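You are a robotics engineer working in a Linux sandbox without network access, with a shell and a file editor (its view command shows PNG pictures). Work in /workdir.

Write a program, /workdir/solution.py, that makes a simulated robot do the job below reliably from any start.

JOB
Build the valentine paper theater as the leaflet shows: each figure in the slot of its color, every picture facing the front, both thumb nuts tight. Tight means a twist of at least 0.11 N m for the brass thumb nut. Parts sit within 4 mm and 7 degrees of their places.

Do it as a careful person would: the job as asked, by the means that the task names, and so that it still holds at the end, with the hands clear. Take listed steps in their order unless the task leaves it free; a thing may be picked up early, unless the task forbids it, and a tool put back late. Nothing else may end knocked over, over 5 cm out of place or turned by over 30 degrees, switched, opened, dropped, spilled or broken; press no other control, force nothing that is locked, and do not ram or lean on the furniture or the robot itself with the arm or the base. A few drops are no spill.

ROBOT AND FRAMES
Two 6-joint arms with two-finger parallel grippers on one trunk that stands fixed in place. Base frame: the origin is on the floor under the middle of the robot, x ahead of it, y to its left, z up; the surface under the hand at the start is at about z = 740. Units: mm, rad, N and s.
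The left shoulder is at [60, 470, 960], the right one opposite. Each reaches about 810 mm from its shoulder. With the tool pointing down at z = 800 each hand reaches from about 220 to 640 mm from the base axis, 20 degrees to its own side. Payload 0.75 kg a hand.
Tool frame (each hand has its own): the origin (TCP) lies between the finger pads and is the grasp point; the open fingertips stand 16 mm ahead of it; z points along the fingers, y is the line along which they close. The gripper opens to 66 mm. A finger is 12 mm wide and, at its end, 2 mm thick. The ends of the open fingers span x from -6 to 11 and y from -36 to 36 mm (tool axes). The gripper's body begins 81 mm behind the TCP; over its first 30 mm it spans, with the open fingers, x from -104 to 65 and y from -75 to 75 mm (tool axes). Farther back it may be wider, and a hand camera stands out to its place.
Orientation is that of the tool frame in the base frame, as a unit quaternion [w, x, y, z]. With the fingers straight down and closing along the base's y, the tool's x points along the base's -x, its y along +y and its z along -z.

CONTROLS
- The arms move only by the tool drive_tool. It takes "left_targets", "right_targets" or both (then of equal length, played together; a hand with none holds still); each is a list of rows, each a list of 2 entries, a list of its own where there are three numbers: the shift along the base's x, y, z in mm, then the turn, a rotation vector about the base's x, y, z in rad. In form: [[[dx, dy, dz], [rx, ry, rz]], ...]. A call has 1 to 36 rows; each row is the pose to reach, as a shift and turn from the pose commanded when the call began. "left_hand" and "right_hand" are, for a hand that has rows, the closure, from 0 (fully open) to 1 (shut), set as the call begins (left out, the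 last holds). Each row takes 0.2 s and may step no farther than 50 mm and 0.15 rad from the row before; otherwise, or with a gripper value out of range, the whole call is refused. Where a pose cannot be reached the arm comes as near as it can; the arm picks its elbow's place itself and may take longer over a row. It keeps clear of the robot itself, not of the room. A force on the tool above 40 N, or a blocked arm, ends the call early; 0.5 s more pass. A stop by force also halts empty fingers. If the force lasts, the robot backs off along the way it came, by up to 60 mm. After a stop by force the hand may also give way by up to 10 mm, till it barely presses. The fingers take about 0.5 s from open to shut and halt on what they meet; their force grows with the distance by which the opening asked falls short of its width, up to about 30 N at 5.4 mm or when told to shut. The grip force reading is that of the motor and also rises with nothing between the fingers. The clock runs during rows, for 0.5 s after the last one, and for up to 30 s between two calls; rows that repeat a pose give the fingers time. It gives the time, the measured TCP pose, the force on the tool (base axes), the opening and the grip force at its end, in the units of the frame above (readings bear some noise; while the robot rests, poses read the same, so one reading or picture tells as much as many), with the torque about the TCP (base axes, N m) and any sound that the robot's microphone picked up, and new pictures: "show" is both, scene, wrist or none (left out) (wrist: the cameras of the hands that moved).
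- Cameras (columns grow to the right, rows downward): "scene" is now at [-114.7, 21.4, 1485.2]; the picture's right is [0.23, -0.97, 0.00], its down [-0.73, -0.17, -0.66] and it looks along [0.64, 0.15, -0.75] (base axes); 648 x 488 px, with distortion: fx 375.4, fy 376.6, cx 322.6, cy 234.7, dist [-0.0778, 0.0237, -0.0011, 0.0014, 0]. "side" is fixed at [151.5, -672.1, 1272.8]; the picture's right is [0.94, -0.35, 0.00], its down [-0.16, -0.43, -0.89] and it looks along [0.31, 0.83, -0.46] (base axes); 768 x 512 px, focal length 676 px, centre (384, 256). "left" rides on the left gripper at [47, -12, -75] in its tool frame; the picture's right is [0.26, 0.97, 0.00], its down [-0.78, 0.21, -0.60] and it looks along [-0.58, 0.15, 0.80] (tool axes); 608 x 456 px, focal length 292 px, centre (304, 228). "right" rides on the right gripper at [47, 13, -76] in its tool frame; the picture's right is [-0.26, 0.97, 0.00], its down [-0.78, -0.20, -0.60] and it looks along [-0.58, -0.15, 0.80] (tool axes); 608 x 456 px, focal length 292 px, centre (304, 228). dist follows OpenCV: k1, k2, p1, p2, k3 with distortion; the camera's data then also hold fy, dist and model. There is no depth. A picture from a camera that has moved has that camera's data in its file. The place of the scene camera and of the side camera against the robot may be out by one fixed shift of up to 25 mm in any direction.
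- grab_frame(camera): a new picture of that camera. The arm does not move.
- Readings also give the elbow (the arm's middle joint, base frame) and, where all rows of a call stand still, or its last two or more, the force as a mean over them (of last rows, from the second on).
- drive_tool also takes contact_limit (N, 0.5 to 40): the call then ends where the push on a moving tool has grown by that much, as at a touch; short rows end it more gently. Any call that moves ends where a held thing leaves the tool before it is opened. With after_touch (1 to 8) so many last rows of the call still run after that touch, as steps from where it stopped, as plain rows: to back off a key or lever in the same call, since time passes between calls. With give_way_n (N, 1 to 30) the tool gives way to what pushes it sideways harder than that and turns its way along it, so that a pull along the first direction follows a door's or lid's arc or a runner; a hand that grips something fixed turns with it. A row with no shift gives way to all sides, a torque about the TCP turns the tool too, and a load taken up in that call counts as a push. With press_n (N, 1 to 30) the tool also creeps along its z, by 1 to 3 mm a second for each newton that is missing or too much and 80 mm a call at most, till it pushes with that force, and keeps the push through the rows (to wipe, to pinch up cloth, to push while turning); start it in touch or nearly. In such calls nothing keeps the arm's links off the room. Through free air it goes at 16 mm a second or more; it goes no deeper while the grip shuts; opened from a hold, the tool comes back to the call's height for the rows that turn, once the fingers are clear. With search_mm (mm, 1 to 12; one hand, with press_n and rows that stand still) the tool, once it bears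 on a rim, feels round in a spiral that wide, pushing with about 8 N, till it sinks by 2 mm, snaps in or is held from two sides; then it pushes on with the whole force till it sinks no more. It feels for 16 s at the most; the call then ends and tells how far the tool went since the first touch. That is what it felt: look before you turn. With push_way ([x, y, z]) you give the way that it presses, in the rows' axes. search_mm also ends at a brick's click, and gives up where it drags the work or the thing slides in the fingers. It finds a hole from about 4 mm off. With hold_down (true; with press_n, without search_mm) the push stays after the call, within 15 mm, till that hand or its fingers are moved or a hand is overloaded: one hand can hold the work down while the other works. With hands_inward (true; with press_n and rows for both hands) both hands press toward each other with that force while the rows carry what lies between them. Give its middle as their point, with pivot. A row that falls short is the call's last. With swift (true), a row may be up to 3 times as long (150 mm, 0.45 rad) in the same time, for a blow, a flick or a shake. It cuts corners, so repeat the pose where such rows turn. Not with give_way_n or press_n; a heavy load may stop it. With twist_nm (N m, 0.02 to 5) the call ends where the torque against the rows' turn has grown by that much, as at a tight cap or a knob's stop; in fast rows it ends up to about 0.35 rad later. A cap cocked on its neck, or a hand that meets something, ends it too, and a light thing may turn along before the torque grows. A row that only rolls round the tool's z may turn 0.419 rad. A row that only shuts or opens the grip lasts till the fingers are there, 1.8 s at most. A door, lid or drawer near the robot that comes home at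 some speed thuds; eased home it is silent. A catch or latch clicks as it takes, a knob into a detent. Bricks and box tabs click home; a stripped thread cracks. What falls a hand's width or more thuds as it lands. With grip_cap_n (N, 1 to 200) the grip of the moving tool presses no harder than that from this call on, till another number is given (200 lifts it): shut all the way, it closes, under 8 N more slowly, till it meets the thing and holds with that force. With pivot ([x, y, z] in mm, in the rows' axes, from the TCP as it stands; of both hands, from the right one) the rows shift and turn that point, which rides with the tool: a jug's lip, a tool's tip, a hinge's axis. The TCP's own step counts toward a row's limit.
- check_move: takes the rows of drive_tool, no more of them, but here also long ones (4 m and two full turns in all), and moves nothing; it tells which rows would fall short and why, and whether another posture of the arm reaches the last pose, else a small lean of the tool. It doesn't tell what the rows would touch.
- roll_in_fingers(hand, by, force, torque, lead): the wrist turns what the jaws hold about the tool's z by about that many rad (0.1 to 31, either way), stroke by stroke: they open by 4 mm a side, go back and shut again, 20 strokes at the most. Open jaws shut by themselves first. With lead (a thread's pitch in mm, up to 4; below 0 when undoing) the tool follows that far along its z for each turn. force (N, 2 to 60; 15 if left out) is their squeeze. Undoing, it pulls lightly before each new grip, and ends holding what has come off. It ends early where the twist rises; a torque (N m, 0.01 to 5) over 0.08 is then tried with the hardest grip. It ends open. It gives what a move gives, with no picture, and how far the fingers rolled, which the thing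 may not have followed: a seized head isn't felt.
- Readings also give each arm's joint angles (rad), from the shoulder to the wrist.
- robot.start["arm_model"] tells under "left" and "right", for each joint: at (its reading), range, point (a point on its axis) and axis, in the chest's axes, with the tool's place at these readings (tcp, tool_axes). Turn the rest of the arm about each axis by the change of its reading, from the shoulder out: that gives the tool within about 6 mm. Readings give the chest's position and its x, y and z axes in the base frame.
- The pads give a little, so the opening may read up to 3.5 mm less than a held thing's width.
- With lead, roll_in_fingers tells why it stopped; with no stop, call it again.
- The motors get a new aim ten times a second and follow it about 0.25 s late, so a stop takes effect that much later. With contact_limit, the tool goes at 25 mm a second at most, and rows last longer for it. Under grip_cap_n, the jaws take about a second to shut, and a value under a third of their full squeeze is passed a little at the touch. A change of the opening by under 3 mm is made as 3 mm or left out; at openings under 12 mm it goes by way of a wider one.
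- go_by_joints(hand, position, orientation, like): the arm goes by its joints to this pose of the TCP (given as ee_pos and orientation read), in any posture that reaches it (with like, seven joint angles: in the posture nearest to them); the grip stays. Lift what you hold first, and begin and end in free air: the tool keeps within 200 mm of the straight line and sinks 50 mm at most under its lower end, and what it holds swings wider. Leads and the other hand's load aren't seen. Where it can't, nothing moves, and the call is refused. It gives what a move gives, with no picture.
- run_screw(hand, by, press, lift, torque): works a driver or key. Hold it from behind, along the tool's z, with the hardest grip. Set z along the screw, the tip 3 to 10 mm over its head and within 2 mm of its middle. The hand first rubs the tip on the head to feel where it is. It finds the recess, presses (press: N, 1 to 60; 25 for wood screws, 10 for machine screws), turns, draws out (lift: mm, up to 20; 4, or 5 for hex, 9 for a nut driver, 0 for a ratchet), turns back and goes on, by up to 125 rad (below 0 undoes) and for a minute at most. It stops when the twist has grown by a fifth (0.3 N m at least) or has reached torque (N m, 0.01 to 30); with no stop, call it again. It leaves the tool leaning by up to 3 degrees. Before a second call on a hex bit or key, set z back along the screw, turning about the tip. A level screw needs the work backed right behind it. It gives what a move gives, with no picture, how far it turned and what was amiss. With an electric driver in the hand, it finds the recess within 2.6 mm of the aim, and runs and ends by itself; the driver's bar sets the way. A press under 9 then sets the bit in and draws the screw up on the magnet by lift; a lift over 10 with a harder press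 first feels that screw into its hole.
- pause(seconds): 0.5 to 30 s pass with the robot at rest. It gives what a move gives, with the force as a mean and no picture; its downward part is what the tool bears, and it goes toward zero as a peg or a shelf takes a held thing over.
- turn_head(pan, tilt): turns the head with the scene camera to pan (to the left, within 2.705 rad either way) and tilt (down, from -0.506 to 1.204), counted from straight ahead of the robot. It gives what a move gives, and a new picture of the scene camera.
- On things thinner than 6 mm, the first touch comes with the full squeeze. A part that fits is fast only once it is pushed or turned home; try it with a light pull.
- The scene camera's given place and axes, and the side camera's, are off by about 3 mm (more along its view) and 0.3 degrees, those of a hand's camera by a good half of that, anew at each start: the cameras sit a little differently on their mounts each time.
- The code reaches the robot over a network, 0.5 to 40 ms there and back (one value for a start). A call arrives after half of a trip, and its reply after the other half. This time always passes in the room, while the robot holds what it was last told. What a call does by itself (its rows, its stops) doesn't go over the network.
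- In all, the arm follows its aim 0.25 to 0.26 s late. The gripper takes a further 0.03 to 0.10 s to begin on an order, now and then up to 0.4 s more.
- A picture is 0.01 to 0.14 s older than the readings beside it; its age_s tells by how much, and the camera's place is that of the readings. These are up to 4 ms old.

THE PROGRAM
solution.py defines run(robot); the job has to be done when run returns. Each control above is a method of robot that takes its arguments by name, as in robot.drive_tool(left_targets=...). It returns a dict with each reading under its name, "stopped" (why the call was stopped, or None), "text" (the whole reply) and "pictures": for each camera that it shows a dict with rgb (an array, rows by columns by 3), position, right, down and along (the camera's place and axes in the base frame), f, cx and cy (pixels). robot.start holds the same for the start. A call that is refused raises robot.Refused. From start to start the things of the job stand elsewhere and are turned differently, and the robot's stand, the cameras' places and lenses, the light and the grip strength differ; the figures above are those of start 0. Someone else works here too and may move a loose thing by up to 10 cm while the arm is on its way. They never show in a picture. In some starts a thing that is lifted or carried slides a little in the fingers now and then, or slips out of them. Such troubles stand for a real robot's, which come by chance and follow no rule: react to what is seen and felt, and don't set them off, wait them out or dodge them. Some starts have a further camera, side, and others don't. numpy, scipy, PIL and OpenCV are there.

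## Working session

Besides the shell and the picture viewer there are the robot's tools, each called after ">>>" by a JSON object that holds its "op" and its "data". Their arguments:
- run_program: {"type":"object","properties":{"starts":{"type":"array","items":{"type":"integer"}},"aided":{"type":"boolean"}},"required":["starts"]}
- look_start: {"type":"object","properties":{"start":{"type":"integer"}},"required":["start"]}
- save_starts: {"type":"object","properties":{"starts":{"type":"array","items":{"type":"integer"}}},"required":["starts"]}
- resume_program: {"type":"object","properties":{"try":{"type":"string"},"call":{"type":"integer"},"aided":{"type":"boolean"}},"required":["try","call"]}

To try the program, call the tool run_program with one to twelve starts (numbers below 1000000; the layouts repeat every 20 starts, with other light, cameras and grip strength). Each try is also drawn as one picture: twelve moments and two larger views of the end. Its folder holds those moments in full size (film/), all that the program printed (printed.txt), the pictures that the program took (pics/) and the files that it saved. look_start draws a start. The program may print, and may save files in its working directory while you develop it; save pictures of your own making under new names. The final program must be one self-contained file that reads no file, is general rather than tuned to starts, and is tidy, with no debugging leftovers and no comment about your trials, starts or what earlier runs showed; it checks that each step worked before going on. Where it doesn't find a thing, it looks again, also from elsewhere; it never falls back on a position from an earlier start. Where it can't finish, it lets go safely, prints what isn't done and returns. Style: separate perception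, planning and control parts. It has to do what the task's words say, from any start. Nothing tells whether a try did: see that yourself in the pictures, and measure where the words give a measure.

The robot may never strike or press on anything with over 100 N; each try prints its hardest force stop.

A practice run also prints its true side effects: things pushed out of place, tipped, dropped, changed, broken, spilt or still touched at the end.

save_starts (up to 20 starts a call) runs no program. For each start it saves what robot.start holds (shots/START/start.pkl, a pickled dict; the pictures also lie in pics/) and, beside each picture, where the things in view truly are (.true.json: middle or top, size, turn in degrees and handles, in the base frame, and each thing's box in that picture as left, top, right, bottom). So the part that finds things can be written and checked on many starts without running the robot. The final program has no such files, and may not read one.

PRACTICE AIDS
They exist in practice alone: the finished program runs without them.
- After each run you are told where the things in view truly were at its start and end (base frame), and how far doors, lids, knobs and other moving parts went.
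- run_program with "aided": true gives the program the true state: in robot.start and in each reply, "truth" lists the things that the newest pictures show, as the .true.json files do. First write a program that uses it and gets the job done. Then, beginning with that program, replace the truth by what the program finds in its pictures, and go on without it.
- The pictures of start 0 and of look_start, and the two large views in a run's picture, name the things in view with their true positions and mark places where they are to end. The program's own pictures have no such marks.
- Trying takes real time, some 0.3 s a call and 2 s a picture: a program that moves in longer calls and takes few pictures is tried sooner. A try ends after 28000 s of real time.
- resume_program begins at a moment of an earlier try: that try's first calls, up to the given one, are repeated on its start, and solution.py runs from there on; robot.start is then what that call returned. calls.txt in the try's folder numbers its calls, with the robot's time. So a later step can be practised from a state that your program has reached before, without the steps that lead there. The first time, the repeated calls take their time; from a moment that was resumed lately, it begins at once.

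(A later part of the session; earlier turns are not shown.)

```bash
cd /workdir; cat src/l_run.py src/j_hand.py
```

```text
# ============================================================================
# The job from start to end
# ============================================================================

class Crew:
    TRIES = 7

    def __init__(self, robot):
        self.robot, self.world = robot, World(robot.start)
        self.hands = {arm: Hand(robot, self.world, name) for name, arm in self.world.arms.items()}
        self.planner, self.handling, self.done = Planner(self.world), None, []

    def head_view(self):
        return View(self.robot.grab_frame(camera="scene")["pictures"]["scene"], self.world.head)

    def look_from_head(self, *doubts):
        return self.world.see(self.head_view(), *doubts)

    def park(self):
        upper, lower = sorted(self.hands.values(), key=lambda hand: -hand.aim[2, 3])
        with suppress(NoWay):
            upper.park()
        lower.park()
        upper.park()

    def find_board(self):
        """Seek the board in the first picture, and then with the head turned other ways."""
        picture = self.robot.start["pictures"]["scene"]
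        for pan, tilt in ((0, 0.9), (0.3, 0.8), (-0.3, 0.8), (0, 0.7), (None, None)):
            merit = agreement(self.world.find_board(picture))
            say('board', merit, six(self.world.trunk.pose))  # dev
            if merit > 0.4:
                return
            if pan is not None:
                picture = self.robot.turn_head(pan=pan, tilt=tilt)["pictures"]["scene"]
        raise Trouble("the board is not to be seen")

    def survey(self):
        """Find the board, and learn from a few looks at it how each arm truly stands."""
        self.find_board()
        for arm, hand in self.hands.items():
            self.world.calibrate_camera(arm, View(self.robot.start["pictures"][arm.name], arm.camera))
            hand.synchronise()
        for arm, hand in self.hands.items():
            self.hands[self.world.other(arm)].park()
            for tool in (pose((-110, arm.side * 170, 1000), from_front(20)),
                         pose((-60, arm.side * 150, 960), from_front(30)),
                         pose((-50, arm.side * 110, 950), from_side(arm.side, 40))):
                hand.travel(within_reach(arm, tool))
                seen = hand.look()
                say('calibrate', agreement(seen), arm.state[3:9] * 1e3)  # dev
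        self.look_round()

    def views(self):
        """Views of the whole board: from the head with both hands out of the way, then from each free hand."""
        self.park()
        yield self.head_view()
        for arm, hand in self.hands.items():
            if not self.world.held_by(arm):
                hand.order_opening(66)
                for x, y in ((-170, 110), (-120, 260)):
                    hand.travel(within_reach(arm, pose((x, arm.side * y, 1010), from_front(-5))))
                    yield hand.picture()
                hand.park()

    def loose_parts(self):
        return [job.part for job in self.planner.jobs if job.turns > 1 and job.part.parent is None]

    def look_round(self):
        """Find the stage and the parts that lie loose anew."""
        world, loose = self.world, self.loose_parts()
        world.unplaced.update(loose)
        for view in self.views():
            stage_found = world.find_stage(view)
            for part in loose:
                if part in world.unplaced:
                    world.find_loose(view, part)
            if stage_found and not world.unplaced.intersection(loose):
                break
        nuts = [part for part in loose if part.name.endswith("nut")]
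        found = sorted((nut.pose for nut in nuts if nut not in world.unplaced), key=lambda place: -place[1, 3])
        if len(found) == 2:
            for nut, place in zip(nuts, found):
                nut.put(None, place, (2, 2, 0), 0)
        self.planner.forget()

    def glance(self):
        """Check from the head that nothing loose has been moved."""
        seen = self.look_from_head()
        things = [thing for thing in [self.world.stage] + self.loose_parts() if thing in seen]
        say('glance', *[np.round(seen[thing], 2) for thing in things])  # dev
        if any(seen[thing][0] > 8 and seen[thing][1] < 0.25 for thing in things):
            self.look_round()

    def regroup(self):
        """After a step that did not work: draw the hands back and find things anew."""
        for arm, hand in self.hands.items():
            part = self.world.held_by(arm)
            if part and self.handling.holds():
                continue
            if part:
                self.handling.note_loss()
            if arm.pose[2, 3] < 940:
                hand.open_to(min(66, arm.opening + 8))
                hand.back_off()
        self.world.trunk.loosen((4, 4, 0), (0, 0, 0.4), pose())
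        self.look_round()

    def park_roof(self):
        job, stage = self.planner.roof, self.world.stage.pose
        grip = cheapest(job.grips, lambda one: (one.cost, self.planner.pick(job, one, stage)[0],
                                                stretch_cost(spare_reach(one.arm, Planner.ROOF_REST @ one.tool))))[1]
        if grip is None:
            raise Trouble("no hand can move the roof out of the way")
        self.handling = Handling(self, job, grip)
        self.handling.take(*self.planner.pick(job, grip, stage)[1])
        self.handling.put_down(Planner.ROOF_REST)
        self.planner.forget()

    def look_for_fallen(self, job):
        """Look down, from close by, on where the bush is thought to be. Tells whether it was found."""
        part, target = job.part, apply(job.part.pose, EZ * BUSH_MIDDLE)
        hand = self.hands[self.world.arms["left" if target[1] > 0 else "right"]]
        other = self.world.other(hand.arm)
        self.hands[other].park()
        busy = arm_points(other, other.pose, 66)
        hand.watch(np.r_[target[:2], BOARD_TOP + 15], EZ, busy, busy)
        self.world.lose(part)
        self.world.find_fallen(hand.picture(), part, job.stand)
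        return part not in self.world.unplaced

    def seek_fallen(self, job):
        """Seek the bush where it was let go, and then all over the board."""
        if self.look_for_fallen(job):
            return
        for view in self.views():
            self.world.find_fallen(view, job.part, job.stand)
            if job.part not in self.world.unplaced and self.look_for_fallen(job):
                return
        raise Trouble("the %s is not to be seen" % job.part.name)

    def drag(self, part, arm, tool, shift):
        """Press the fingertips on a part and draw it over the mat."""
        hand, over = self.hands[arm], shifted(tool, EZ * 20)
        self.hands[self.world.other(arm)].park()
        hand.order_opening(10)
        hand.travel(over)
        hand.look()
        hand.settle(over, 1.5)
        pressing = shifted(hand.aim, EZ * (BOARD_TOP - 21 - apply(part.pose, EZ * BUSH_MIDDLE)[2]))
        hand.glide(shifted(hand.aim, -EZ * 23), shifted(pressing, 1.15 * shift), pace=4)
        say('  dragged', shift, (arm.pose - tool)[:3, 3], arm.force)  # dev
        hand.glide(shifted(arm.pose, EZ * 30), pace=6)
        part.put(None, shifted(part.pose, shift), 0, 0)

    def rescue(self, job):
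        """Find the bush if it has fallen, and lay it so that it can be taken to its slot."""
        for _ in range(8):
            if job.part in self.world.unplaced:
                self.seek_fallen(job)
                self.planner.forget()
            plan = job.lies() and Rescue(self.planner, job)
            say('RESCUE', apply(job.part.pose, EZ * BUSH_MIDDLE), 'top', job.part.pose[:3, 2], 'back', job.part.pose[2, 0])  # dev
            if not plan or plan.is_done():
                return
            move = plan.next_move()
            say('MOVE', move and (move[0].arm.name, 'lean', np.arcsin(move[0].tool[2, 2]) / DEG, move[1][:3, 3], move[1][:3, 2]))  # dev
            if move:
                self.handling = Handling(self, job, move[0])
                self.handling.take()
                self.handling.put_down(move[1])
            elif distance(self.world.stage.pose, pose(STAGE_HOME)) > 30:
                self.put_stage_back(pose(STAGE_HOME), job)
            else:
                self.drag(job.part, *plan.drag())
            self.world.lose(job.part)

    def make_way(self, job):
        for _ in range(8):
            pull = self.planner.better_place(job)
            if self.planner.roof_is_in_the_way(job):
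                say('PARK ROOF')  # dev
                self.park_roof()
            elif pull:
                say('PULL', pull[0].arm.name, six(pull[0].tool), *[six(p)[[0, 1, 5]] for p in pull[1]])  # dev
                Pulling(self, pull[0]).run(pull[1])
            else:
                break

    def take_up(self, job):
        """Get the stage to where this job can be done, and the part into a hand."""
        if self.handling and self.handling.part.parent is self.handling.arm:
            self.handling.put_down(self.handling.origin)
        self.glance()
        if job.may_lie:
            self.rescue(job)
        if job.part in self.world.unplaced:
            raise Trouble("the %s is not to be seen" % job.part.name)
        self.make_way(job)
        grip = self.planner.choose(job, self.world.stage.pose)[1]
        if grip is None:
            raise Trouble("no hand can bring the %s to its place" % job.part.name)
        say('JOB', job.part.name, grip.arm.name, self.planner.choose(job, self.world.stage.pose)[0], 'tilt', np.arccos(-grip.tool[2, 2]) / DEG, 'sweep', grip.sweep / DEG, 'drop', self.planner.fit(job, grip)[1], 'skew', self.planner.pick(job, grip, self.world.stage.pose)[1][1])  # dev
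        self.handling = Handling(self, job, grip)
        if not (job.thread and job.part.parent is job.base):
            self.handling.take(*self.planner.pick(job, grip, self.world.stage.pose)[1])

    def inspect(self, job):
        """Look with each hand at a part on the stage. One that does not show there counts as lost."""
        part, looks = job.part, []
        target = apply(part.pose, (0, 0, part.shape.boxes[:, 1, 2].max() - 5))
        for arm, hand in self.hands.items():
            other = self.world.other(arm)
            busy = arm_points(other, other.pose, 66)
            hand.watch(target, EX, busy, busy)
            looks.append(hand.look(Doubt(self.world.stage, (4, 4, 0), (0, 0, 3)), job.doubt()))
            hand.park()
        say('inspect', six(inverse(job.seat_pose()) @ part.pose), *[np.round(s[part], 2) for s in looks])  # dev
        if not shows(part, looks, 0.2):
            self.world.lose(part)
            raise Trouble("the %s is not on the stage" % part.name)

    def do(self, job):
        if job.part.parent is job.base:
            self.inspect(job)
            if job.sits() and not job.thread:
                return self.done.append(job)
        if not (self.handling and self.handling.can_go_on(job)):
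            self.take_up(job)
        handling = self.handling
        if job.part.parent is handling.arm:
            handling.bring()
            handling.insert()
        if job.thread:
            Screwing(handling).run()
        handling.let_go()
        self.done.append(job)

    def put_stage_back(self, home, job=None):
        for tolerance in (10, 30, 30):
            pull = distance(self.world.stage.pose, home) > tolerance and self.planner.first_pull(job, [home])
            if pull:
                Pulling(self, pull[0]).run(pull[1])

    def persist(self, action, *details):
        """Try an action, and after each trouble regroup and try it again."""
        for attempt in range(self.TRIES):
            try:
                if attempt:
                    self.regroup()
                return action(*details)
            except (Trouble, self.robot.Refused, np.linalg.LinAlgError) as trouble:
                print("Trouble:", trouble)
                say('TROUBLE', trouble)  # dev
        raise Trouble("gave up")

    def finish(self):
        """Leave the hands empty and clear."""
        if self.handling and self.handling.part.parent is self.handling.arm:
            self.handling.put_down(self.handling.origin)
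        self.park()


def run(robot):
    crew = Crew(robot)
    try:
        crew.persist(crew.survey)
        home = crew.world.stage.pose
        for job in crew.planner.jobs:
            crew.persist(crew.do, job)
        crew.persist(crew.put_stage_back, home)
    except Trouble as trouble:
        print("Trouble:", trouble)
    try:
        crew.persist(crew.finish)
    except Trouble:
        print("The hands could not be drawn clear.")
    missing = [job.part.name for job in crew.planner.jobs if job not in crew.done]
    print("Not done: " + ", ".join(missing) if missing else "The theater is built.")
# ============================================================================
# Control: moving one soft arm to true poses
# ============================================================================

class Lag:
    """How far each joint rests from its command: a bias, a sag under weight, and friction against its last way."""

    def __init__(self):
        self.terms = np.array([[1, 1.5, 0, 0, 0, 0], [0, 2.5, 3.3, 13, 5, 0],
                               [3.5, 2.5, 3, 2.3, 1.6, 3.3], [0, 1.4, 1.7, 0, 0, 0]]).T * 1e-3
        spread = np.array([[1, 2, 2, 1, 1, 1], [0, 0.7, 1, 6, 6, 0],
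                           [2, 2, 2, 1.5, 1.5, 2], [0, 0.7, 0.8, 2, 2, 0]]).T * 1e-3
        self.covariance = spread[:, :, None] ** 2 * np.eye(4)

    @staticmethod
    def factors(weight, way):
        return np.c_[np.ones(6), weight, -way, -way * np.abs(weight)]

    def of(self, weight, way):
        return (self.terms * self.factors(weight, way)).sum(1)

    def learn(self, weight, way, seen, moved):
        factors = self.factors(weight, way)
        self.covariance[:, 0, 0] += 0.0003 ** 2
        along = np.einsum("jab,jb->ja", self.covariance, factors)
        gain = along / ((along * factors).sum(1) + 0.002 ** 2)[:, None] * moved[:, None]
        self.terms += gain * np.clip(seen - self.of(weight, way), -0.01, 0.01)[:, None]
        self.covariance -= gain[:, :, None] * along[:, None, :]


def eased(count):
    """The parts of a move at which its rows end: even steps, and shorter ones at the end."""
    return np.r_[np.arange(1, count), count - 0.35, count - 0.1, count] / count


class Hand:
    ROW_SHIFT, ROW_TURN, ROWS = 48.0, 0.145, 36

    def __init__(self, robot, world, name):
        self.robot, self.world, self.name, self.arm = robot, world, name, world.arms[name]
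        self.lag, self.way, self.grip_order = Lag(), np.zeros(6), {}
        self.aimed = self.arm.joints.copy()
        self.command = self.command_for(self.aimed, self.way)

    @property
    def aim(self):
        return self.arm.pose_at(self.aimed)

    def command_for(self, joints, way):
        return chain(self.arm.side, joints - self.lag.of(weight_on(self.arm.side, joints), way))[0]

    def take_in(self, reply):
        for arm in self.world.arms.values():
            arm.read(reply)
        return reply

    def synchronise(self):
        """Go to the present place by an absolute command, so that the robot's command is known exactly."""
        self.aimed, self.way = self.arm.joints.copy(), np.zeros(6)
        self.command = self.command_for(self.aimed, self.way)
        x, y, z, w = Rotation.from_matrix(self.command[:3, :3]).as_quat()
        try:
            self.take_in(self.robot.go_by_joints(hand=self.name, position=self.command[:3, 3].tolist(),
                                                 orientation=[w, x, y, z], like=np.insert(self.aimed, 2, 0).tolist()))
        except self.robot.Refused:
            self.command = self.arm.reading

    def send(self, commands):
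        """Play commanded poses as rows, in as many calls as they need."""
        rows, last = [], self.command
        options, self.grip_order = self.grip_order, {}
        for command in commands:
            shift, angle = apart(last, command)
            count = int(max(shift / self.ROW_SHIFT, angle / self.ROW_TURN)) + 1
            rows += [between(last, command, (k + 1) / count) for k in range(count)]
            last = command
        for part in np.array_split(np.array(rows), (len(rows) - 1) // self.ROWS + 1):
            options[self.name + "_targets"] = [[(row[:3, 3] - self.command[:3, 3]).tolist(),
                                                turn_vector(row @ inverse(self.command)).tolist()] for row in part]
            reply = self.take_in(self.robot.drive_tool(**options))
            self.command = part[-1]
            if reply["stopped"] or "out of reach" in reply["text"]:
                say('STOP', self.name, reply["stopped"], reply["text"][:300])  # dev
                self.world.arm_gap += 20 * ("other arm" in reply["text"])
                self.synchronise()
                raise Trouble("the %s arm stopped: %s" % (self.name, reply["stopped"] or "out of reach"))

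    def follow(self, path, free):
        """Drive through joint angles, given as they should read."""
        commands, before = [], self.arm.joints
        for joints in path:
            self.way = np.clip(self.way + (joints - self.aimed) / 0.0005, -1, 1)
            self.aimed = joints
            commands.append(self.command_for(joints, self.way))
        self.send(commands)
        if free:
            self.lag.learn(self.arm.weight, self.way, self.arm.joints - joints_for(self.arm.side, self.command),
                           (self.arm.joints - before) * self.way > 0.002)

    def swing(self, tool):
        """Go to a pose with all joints turning evenly."""
        start, end = self.aimed, self.arm.joints_to_reach(tool)
        count = int(max(np.abs(end - start) * (600, 600, 450, 300, 300, 300)) / 40) + 1
        self.follow([start + (end - start) * part for part in eased(count)], True)

    def glide(self, *tools, pace=20.0, free=False, wait=0):
        """Go through poses along straight lines, by so many mm a row, after so many rows at rest."""
        path = [self.aimed] * wait
        for start, end in zip((self.aim,) + tools, tools):
            shift, angle = apart(start, end)
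            count = int(max(shift, angle * 250) / pace) + 1
            parts = eased(count) if end is tools[-1] else np.arange(1, count + 1) / count
            path += [self.arm.joints_to_reach(between(start, end, part)) for part in parts]
        self.follow(path, free)

    def travel(self, tool):
        """Go to a pose over whatever is in between."""
        if distance(self.aim, tool, 200) < 8:
            return self.glide(tool)
        over_start, over_goal = route(self.world, self.arm, self.aim, tool)
        if apart(self.aim, over_start)[0] > 1:
            self.glide(over_start, free=True)
        self.swing(over_goal)
        if apart(over_goal, tool)[0] > 1:
            self.glide(tool, free=True)

    def park(self):
        rest = self.world.trunk.pose @ pose((250, self.arm.side * 340, 1050), DOWN)
        if apart(self.aim, rest)[0] > 15:
            self.travel(rest)

    def watch(self, target, normal, busy, screen):
        """Go to the best place to look at a target from, if there is one."""
        for tool in islice(viewpoints(self.world, self.arm, target, normal, busy, screen), 6):
            say('  lookout', (tool @ self.arm.camera.state)[:3, 3] - target)  # dev
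            self.order_opening(66)
            with suppress(NoWay):
                return self.travel(tool)

    def settle(self, tool, tolerance=1.0, tries=3):
        """Shift the aim by what is still missing."""
        for _ in range(tries):
            missing = tool[:3, 3] - self.arm.pose[:3, 3]
            if np.linalg.norm(missing) < tolerance:
                break
            self.glide(shifted(self.aim, 0.7 * missing))

    def back_off(self):
        self.glide(self.aim @ pose(-EZ * APPROACH), pace=8)

    def order_opening(self, width):
        """The fingers go to this width as the next move begins."""
        self.grip_order = {self.name + "_hand": float(np.clip(1 - width / 66, 0, 1))}

    def open_to(self, width):
        self.order_opening(width)
        self.send([self.command] * 3)

    def picture(self):
        return View(self.robot.grab_frame(camera=self.name)["pictures"][self.name], self.arm.camera)

    def look(self, *doubts):
        return self.world.see(self.picture(), *doubts)
```

```bash
cd /workdir; cat src/g_world.py src/e_belief.py
```

```text
# ============================================================================
# Perception: the things on the board, and finding them
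# ============================================================================

def from_above(view, image, level, x_range, y_range, cell):
    """An image of the view as it lies on a level plane: rows along x, columns along y."""
    x, y = np.meshgrid(np.arange(*x_range, cell), np.arange(*y_range, cell), indexing="ij")
    points = apply(inverse(view.pose), np.dstack([x, y, np.full(x.shape, level)]))
    pixels = np.where(points[..., 2:] > 10, view.pixels(points), -10).astype(np.float32)
    return cv2.remap(image, pixels[..., 0], pixels[..., 1], cv2.INTER_LINEAR)


def best_places(evidence, footprint, headings, cell, rim, gap):
    """Score a footprint at every cell and heading: evidence inside it counts for it, evidence round it against it."""
    half = int(np.linalg.norm(footprint, axis=1).max() / cell + rim / cell + 2)
    padded = np.pad(evidence.astype(np.float32), half)
    scores = []
    for angle in headings:
        inside = np.zeros((2 * half + 1,) * 2, np.uint8)
        corners = footprint @ turn(EZ * angle)[:2, :2].T / cell + half
        cv2.fillPoly(inside, [np.rint(corners[:, ::-1] * 16).astype(np.int32)], 1, shift=4)
        outside = cv2.distanceTransform(1 - inside, cv2.DIST_L2, 3) * cell
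        around = (outside > gap) & (outside < rim)
        kernel = 0.5 * (inside / inside.sum() - around / around.sum())
        scores.append(cv2.matchTemplate(padded, kernel.astype(np.float32), cv2.TM_CCORR))
    return np.max(scores, 0), np.asarray(headings)[np.argmax(scores, 0)]


def strangeness(view, drawing):
    """Where the mat or the table should show: 1 where something else does, -1 where they do. Elsewhere 0."""
    rgb = cv2.GaussianBlur(view.rgb.astype(np.float32), (0, 0), 0.8) + 8
    tint, bright = rgb / rgb.sum(2, keepdims=True), rgb.sum(2)
    drawn = drawing.colours[drawing.face]
    drawn /= drawn.sum(2, keepdims=True)
    strange, known = np.ones(bright.shape, np.float32), np.zeros(bright.shape, bool)
    for ground in (MAT, TABLE, WOOD):
        there = (np.abs(drawn - np.divide(ground, sum(ground))).sum(2) < 0.004) & ~view.robot
        if there.sum() > 200:
            unlike = np.maximum(np.linalg.norm(tint - np.median(tint[there], 0), axis=2) / 0.038,
                                (bright / np.percentile(bright[there], 75) - 1) / 0.25)
            near = cv2.dilate(there.astype(np.uint8), np.ones((5, 5), np.uint8)) > 0
            strange[near] = np.minimum(strange, 2 * unlike - 2)[near]
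            known |= there
    known = cv2.erode(known.astype(np.uint8), np.ones((3, 3), np.uint8)) > 0
    return np.maximum(strange, -1) * known


Doubt = namedtuple("Doubt", "body shift degrees frame", defaults=[None])


class World:
    def __init__(self, start):
        belief = self.belief = Belief()
        self.trunk = Body(belief, "trunk", None, pose())
        self.head = Body(belief, "head camera", None, pose(), self.trunk)
        self.arms = {name: Arm(belief, self.trunk, name, start) for name in SIDES}
        self.table = Body(belief, "table", table_shape(), pose())
        self.board = Body(belief, "board", board_shape(), pose())
        self.stage = Body(belief, "stage", stage_shape(), pose(STAGE_HOME), None, (2, 2, 0), (0, 0, 1))
        parts = [Body(belief, name, cut_out_shape(*look), pose((*stand, 752)), None, (0.2, 0.2, 0.1), (0.5, 1.5, 0.5))
                 for name, (stand, _, *look) in CUT_OUTS.items()]
        parts += [Body(belief, name, flat_shape(*look), pose((*stand, 751)), None, (0.2, 0.2, 0.1), (0.1, 1.5, 0.1))
                  for name, (stand, _, *look) in FLATS.items()]
        parts += [Body(belief, name + " wall", wall_shape(), wall_pose(side, *WALL_STAND, 763), None,
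                       (0.2, 0.2, 0.1), (1, 0.1, 0.2)) for name, side in SIDES.items()]
        parts += [Body(belief, "roof", roof_shape(), pose())]
        parts += [Body(belief, name + " nut", nut_shape(), pose()) for name in SIDES]
        self.fingers = [Body(belief, "finger", finger_shape(side), pose()) for side in (1, -1)]
        self.parts, self.arm_gap = {part.name: part for part in parts}, 38.0
        self.unplaced = {self.parts[name] for name in ("roof", "left nut", "right nut")}

    def drawn(self):
        placed = [part for part in self.parts.values() if part not in self.unplaced]
        return [self.table, self.board, self.stage] + placed

    def held_by(self, arm):
        return next((part for part in self.parts.values() if part.parent is arm), None)

    def other(self, arm):
        return next(one for one in self.arms.values() if one is not arm)

    def see(self, view, *doubts):
        """Take in a picture. A doubted body that does not show where it is believed to be is sought farther off."""
        belief, drawn = self.belief, self.drawn()
        groups = [[body for body in drawn if body.rides_on(doubt.body)] for doubt in doubts]
        seen = belief.fit(view, [body for body in drawn[1:] if not any(body in group for group in groups)], drawn)
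        for doubt, group in zip(doubts, groups):
            before = belief.snapshot()
            near = belief.fit(view, group, drawn)
            if agreement(near) < 0.7:
                after = belief.snapshot()
                belief.restore(before)
                doubt.body.loosen(*doubt[1:])
                far = belief.fit(view, group, drawn)
                if agreement(far) > agreement(near) + 0.12:
                    say('   WIDE', doubt.body.name, agreement(near), agreement(far), six(inverse(after[1][belief.members.index(doubt.body)]) @ doubt.body.state))  # dev
                    near = far
                else:
                    belief.restore(after)
            seen.update(near)
        keep(view, drawn)  # dev
        return seen

    def lose(self, part):
        part.put(None, part.pose, 0, 0)
        self.unplaced.add(part)

    def slide_stage(self, place, about):
        """The stage was pulled to about this place by a hand at that point. The board may have gone along a little."""
        self.trunk.loosen((0.7, 0.7, 0), (0, 0, 0.07), pose())
        self.stage.put(None, pose((*place[:2, 3], STAGE_TOP), turn(EZ * heading(place))), 0, 0)
        self.stage.loosen((1.5, 1.5, 0), (0, 0, 2.5), pose(about))

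    def find_stage(self, view):
        """Seek the stage, with what stands on it, near its last place and then all round that."""
        stage, group = self.stage, [body for body in self.drawn() if body.rides_on(self.stage)]
        seen = self.see(view, Doubt(stage, (30, 30, 0), (0, 0, 15)))
        last, best = stage.pose, (agreement({body: seen[body] for body in group}), self.belief.snapshot())
        before = best[1]
        for shift in circle((0, 0), 130, 8):
            if best[0] > 0.5:
                break
            self.belief.restore(before)
            stage.put(None, shifted(last, (*shift, 0)), (25, 25, 0), (0, 0, 15))
            merit = agreement(self.belief.fit(view, group, self.drawn()))
            if merit > best[0] + 0.05:
                best = merit, self.belief.snapshot()
        self.belief.restore(best[1])
        say('   stage', best[0], six(stage.pose))  # dev
        return best[0] > 0.4

    def likely_places(self, view, footprint, height, headings, count=3):
        """The places on and round the board at which something of this outline and height shows, the best first."""
        cell, x_range, y_range = 2.0, (-240, 180), (-420, 420)
        strange = strangeness(view, Drawing(view, self.drawn()))
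        evidence = from_above(view, strange, BOARD_TOP + height, x_range, y_range, cell)
        score, angle = best_places(evidence, footprint, headings, cell, 12, 5)
        for _ in range(count):
            row, column = np.unravel_index(np.argmax(score), score.shape)
            spot = x_range[0] + row * cell, y_range[0] + column * cell
            ground = BOARD_TOP if (np.abs(spot) < np.divide(BOARD_SIZE, 2)).all() else TABLE_TOP
            yield score[row, column], pose((*spot, ground), turn(EZ * angle[row, column]))
            cv2.circle(score, (int(column), int(row)), 12, -9.0, -1)

    def try_guesses(self, view, part, guesses):
        """Fit a lost part from each guess (a score, a pose and how far that may be off), and keep the best good fit."""
        before, best = self.belief.snapshot(), (1.0, None)
        for score, place, *spreads in guesses:
            self.belief.restore(before)
            part.put(None, place, 0, 0)
            part.loosen(*spreads)
            merit = score + agreement(self.belief.fit(view, [part], self.drawn() + [part]))
            if part.pose[2, 2] < 0.9:
                merit += room(apply(part.pose, part.shape.samples[:, :3]), [self.board, self.stage], -1.5) / 15 + 0.1
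            say('   candidate', part.name, score, merit, six(part.pose))  # dev
            if merit > best[0]:
                best = merit, self.belief.snapshot()
        self.belief.restore(best[1] or before)
        if best[1]:
            self.unplaced.remove(part)

    def find_loose(self, view, part):
        """Seek the roof or a nut in a picture."""
        if part.name == "roof":
            places = self.likely_places(view, rectangle((0, 0), ROOF_SIZE), 15, np.arange(0, 180, 4) * DEG)
            guesses = [(score, shifted(place, EZ * (BOARD_TOP + 7 - place[2, 3])), (3, 3, 2), (4, 6, 2))
                       for score, place in places]
        else:
            places = self.likely_places(view, circle((0, 0), NUT_WIDTH), 8, [0.0])
            guesses = [(score, place, (3, 3, 0), 0) for score, place in places]
        self.try_guesses(view, part, guesses)

    def find_fallen(self, view, part, stand):
        """Seek the bush in a picture: upright in or on its stand, or lying or leaning on either face."""
        self.see(view)
        guesses = [(0.55, stand, 0.5, 2)] + [(0.55, stand @ pose((x, 0, TAB)), (2, 3, 0.5), 3) for x in (-5, 5)]
        footprint = np.array(CUT_OUTS[part.name][2])[:, ::-1] - (BUSH_MIDDLE, 0)
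        tilts = (0 * EY, 30 * EY, -30 * EY, 18 * EX, -18 * EX)
        for score, place in list(self.likely_places(view, footprint, 6, np.arange(0, 180, 10) * DEG, 2)):
            for angle, back, tilt in product((0, np.pi), (False, True), tilts):
                guess, slack = lying(part, turned(place, EZ * angle), back, tilt), 6 if tilt.any() else 0.5
                hinge = pose(lowest_point(part, guess))
                guesses.append((min(score, 0.6) - slack / 80, guess, (3.5, 3.5, 0.2), (slack, slack, 7), hinge))
        self.try_guesses(view, part, [guess for guess in guesses if guess[0] > 0.2])
        keep(view, self.drawn())  # dev

    def find_rolled(self, view, part, angle):
        """Seek the held bush, which has rolled in its plane by about this angle, either way and about either end."""
        arm, pivots = part.parent, [np.array((0, y, BUSH_MIDDLE)) for y in (-28, 0, 28)]
        guesses = [(0.6, part.pose @ pose(pivot, turn(EX * angle * way)) @ pose(-pivot), (2, 3, 3), (5, 6, 2))
                   for pivot in pivots for way in (1, -1)]
        self.lose(part)
        self.try_guesses(view, part, guesses)
        self.unplaced.discard(part)
        part.put(arm, inverse(arm.pose) @ part.pose, 0.5, 0.5)

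    def calibrate_camera(self, arm, view):
        """Fit a hand camera's mount to the outlines of its fingers."""
        for finger, side in zip(self.fingers, (1, -1)):
            finger.put(arm, pose((0, side * arm.opening / 2, 0)), 0, 0)
        view.robot = np.zeros_like(view.robot)
        return self.belief.fit(view, self.fingers, self.fingers)

    def find_board(self, picture):
        """Place the robot against the board, which the head camera finds by its blue mat."""
        self.trunk.put(None, pose(), 0, 0)
        self.head.put(self.trunk, given_pose(picture), 13, 0.3)
        view = View(picture, self.head)
        red, _, blue = np.moveaxis(cv2.blur(view.rgb, (3, 3)).astype(np.float32), 2, 0)
        evidence = np.clip(((blue - red) / (blue + red + 20) + 0.05) * 10, -1, 1) * ~view.robot
        cell, x_range, y_range = 5, (100, 950), (-700, 700)
        score, angle = best_places(from_above(view, evidence, BOARD_TOP, x_range, y_range, cell),
                                   rectangle((0, 0), BOARD_SIZE), np.arange(-24, 25, 3) * DEG, cell, 30, 0)
        row, column = np.unravel_index(np.argmax(score), score.shape)
        board = pose((x_range[0] + row * cell, y_range[0] + column * cell, 0), turn(EZ * angle[row, column]))
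        self.trunk.put(None, inverse(board), 0, 0)
        self.trunk.loosen((20, 20, 2), (0, 0, 2), pose())
        return self.belief.fit(view, self.drawn()[1:], self.drawn())


def lowest_point(part, place):
    corners = apply(place, part.shape.corners)
    return corners[np.argmin(corners[:, 2])]


def lying(bush, frame, back, tilt=0 * EY):
    """The bush lying on a frame's origin: foot toward -x, back or picture up, and then tilted by so many degrees."""
    place = frame @ pose(rotation=turn(tilt * DEG) @ turn(EY * np.pi / 2) @ turn(EZ * np.pi * back))
    place = place @ pose(-EZ * BUSH_MIDDLE)
    return shifted(place, EZ * (frame[2, 3] - lowest_point(bush, place)[2]))


def wall_pose(side, x, apart, height):
    return pose((x, side * apart, height), turn(EZ * (side < 0) * np.pi))


# ============================================================================
# Perception: one Kalman filter over the poses of all things and the arms' errors
# ============================================================================

class Belief:
    MODEL_ERROR = np.array([0.12, 0.12, 0.12, 0.0015, 0.0015, 0.0015])

    def __init__(self):
        self.members = []
        self.covariance = np.zeros((0, 0))

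    def join(self, member, spread):
        size = len(self.covariance)
        self.members.append(member)
        self.covariance = np.pad(self.covariance, (0, len(spread)))
        self.covariance[size:, size:] = np.diag(np.square(spread))
        return slice(size, size + len(spread))

    def transform(self, place, rows):
        """Replace the errors at `place` by these combinations of all errors."""
        self.covariance[place] = rows @ self.covariance
        self.covariance[:, place] = self.covariance @ rows.T

    def snapshot(self):
        return self.covariance.copy(), [member.state.copy() for member in self.members]

    def restore(self, snapshot):
        self.covariance = snapshot[0].copy()
        for member, state in zip(self.members, snapshot[1]):
            member.state = state.copy()

    def fit(self, view, bodies, drawn):
        """Correct the belief by the outlines of `bodies` in a picture that shows `drawn`.

        Returns for each body the number of its outline points in view and the part of them that agree.
        """
        variance, axes = np.linalg.eigh(self.covariance)
        root = axes[:, variance > 1e-12] * np.sqrt(variance[variance > 1e-12])
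        count = root.shape[1]
        applied, reach, rounds = np.zeros(count), None, 0
        while reach is None or reach > 3 or rounds < 2:
            view.pose = view.camera.pose
            edges = Edges(view, Drawing(view, drawn), bodies)
            if len(edges.pixel) < 8:
                return {body: (0, 0.0) for body in bodies}
            moves, camera = edges.slopes(), view.camera.motions()
            slopes = np.zeros((len(moves), count + 6 * len(bodies)))
            for k, body in enumerate(bodies):
                own = edges.body == k
                slopes[own, :count] = moves[own] @ ((body.motions() - camera) @ root)
                slopes[own, count + 6 * k:count + 6 * k + 6] = moves[own] @ adjoint(body.pose) * self.MODEL_ERROR
            if reach is None:
                reach = np.clip(3 * np.percentile(np.linalg.norm(slopes, axis=1), 90), 3, 70)
            else:
                reach = max(3, reach / 3.5)
            edges.search(reach)
            values, information, agrees = edges.solve(slopes, np.r_[-applied, np.zeros(6 * len(bodies))], reach,
                                                      guess=rounds == 0 and reach > 4)
            change = root @ values[:count]
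            for member in self.members:
                member.correct(change[member.place])
            applied += values[:count]
            rounds += 1
        view.pose = view.camera.pose
        self.covariance = root @ np.linalg.inv(information)[:count, :count] @ root.T
        self.last = edges, agrees, applied  # dev
        counts, sums = (np.bincount(edges.body, weights, len(bodies)) for weights in (None, agrees))
        return dict(zip(bodies, zip(counts, sums / np.maximum(counts, 1))))


def agreement(seen):
    """Of all the outline points that a fit reports, the part that agrees with the picture."""
    return sum(count * share for count, share in seen.values()) / (sum(count for count, _ in seen.values()) + 5)


def six_spreads(shift, degrees):
    return np.r_[np.broadcast_to(shift, 3), np.broadcast_to(degrees, 3) * DEG]


class Body:
    """A rigid thing whose pose is kept relative to what carries it."""

    def __init__(self, belief, name, shape, local, parent=None, shift=0.0, degrees=0.0):
        self.belief, self.name, self.shape, self.parent = belief, name, shape, parent
        self.state = np.array(local, float)
        self.place = belief.join(self, six_spreads(shift, degrees))

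    @property
    def pose(self):
        return self.state if self.parent is None else self.parent.pose @ self.state

    def motions(self):
        """Its motion in the world for each unit of each error in the belief."""
        result = np.zeros((6, len(self.belief.covariance))) if self.parent is None else self.parent.motions()
        result[:, self.place] += adjoint(self.pose)
        return result

    def correct(self, change):
        self.state = self.state @ step(change)

    def put(self, parent, local, shift, degrees):
        """Forget where it was and believe it to be at this place."""
        self.parent, self.state = parent, np.array(local, float)
        self.belief.transform(self.place, np.zeros((6, len(self.belief.covariance))))
        self.loosen(shift, degrees)

    def rename(self, like):
        """Take one of its turns that look the same for its pose."""
        self.belief.transform(self.place, adjoint(inverse(like)) @ np.eye(len(self.belief.covariance))[self.place])
        self.state = self.state @ like

    def rides_on(self, other):
        return self is other or isinstance(self.parent, Body) and self.parent.rides_on(other)

    def loosen(self, shift, degrees, frame=None):
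        """It may have moved by about this much along and about the axes of `frame`, or its own."""
        root = (np.eye(6) if frame is None else adjoint(inverse(self.pose) @ frame)) * six_spreads(shift, degrees)
        self.belief.covariance[self.place, self.place] += root @ root.T
```

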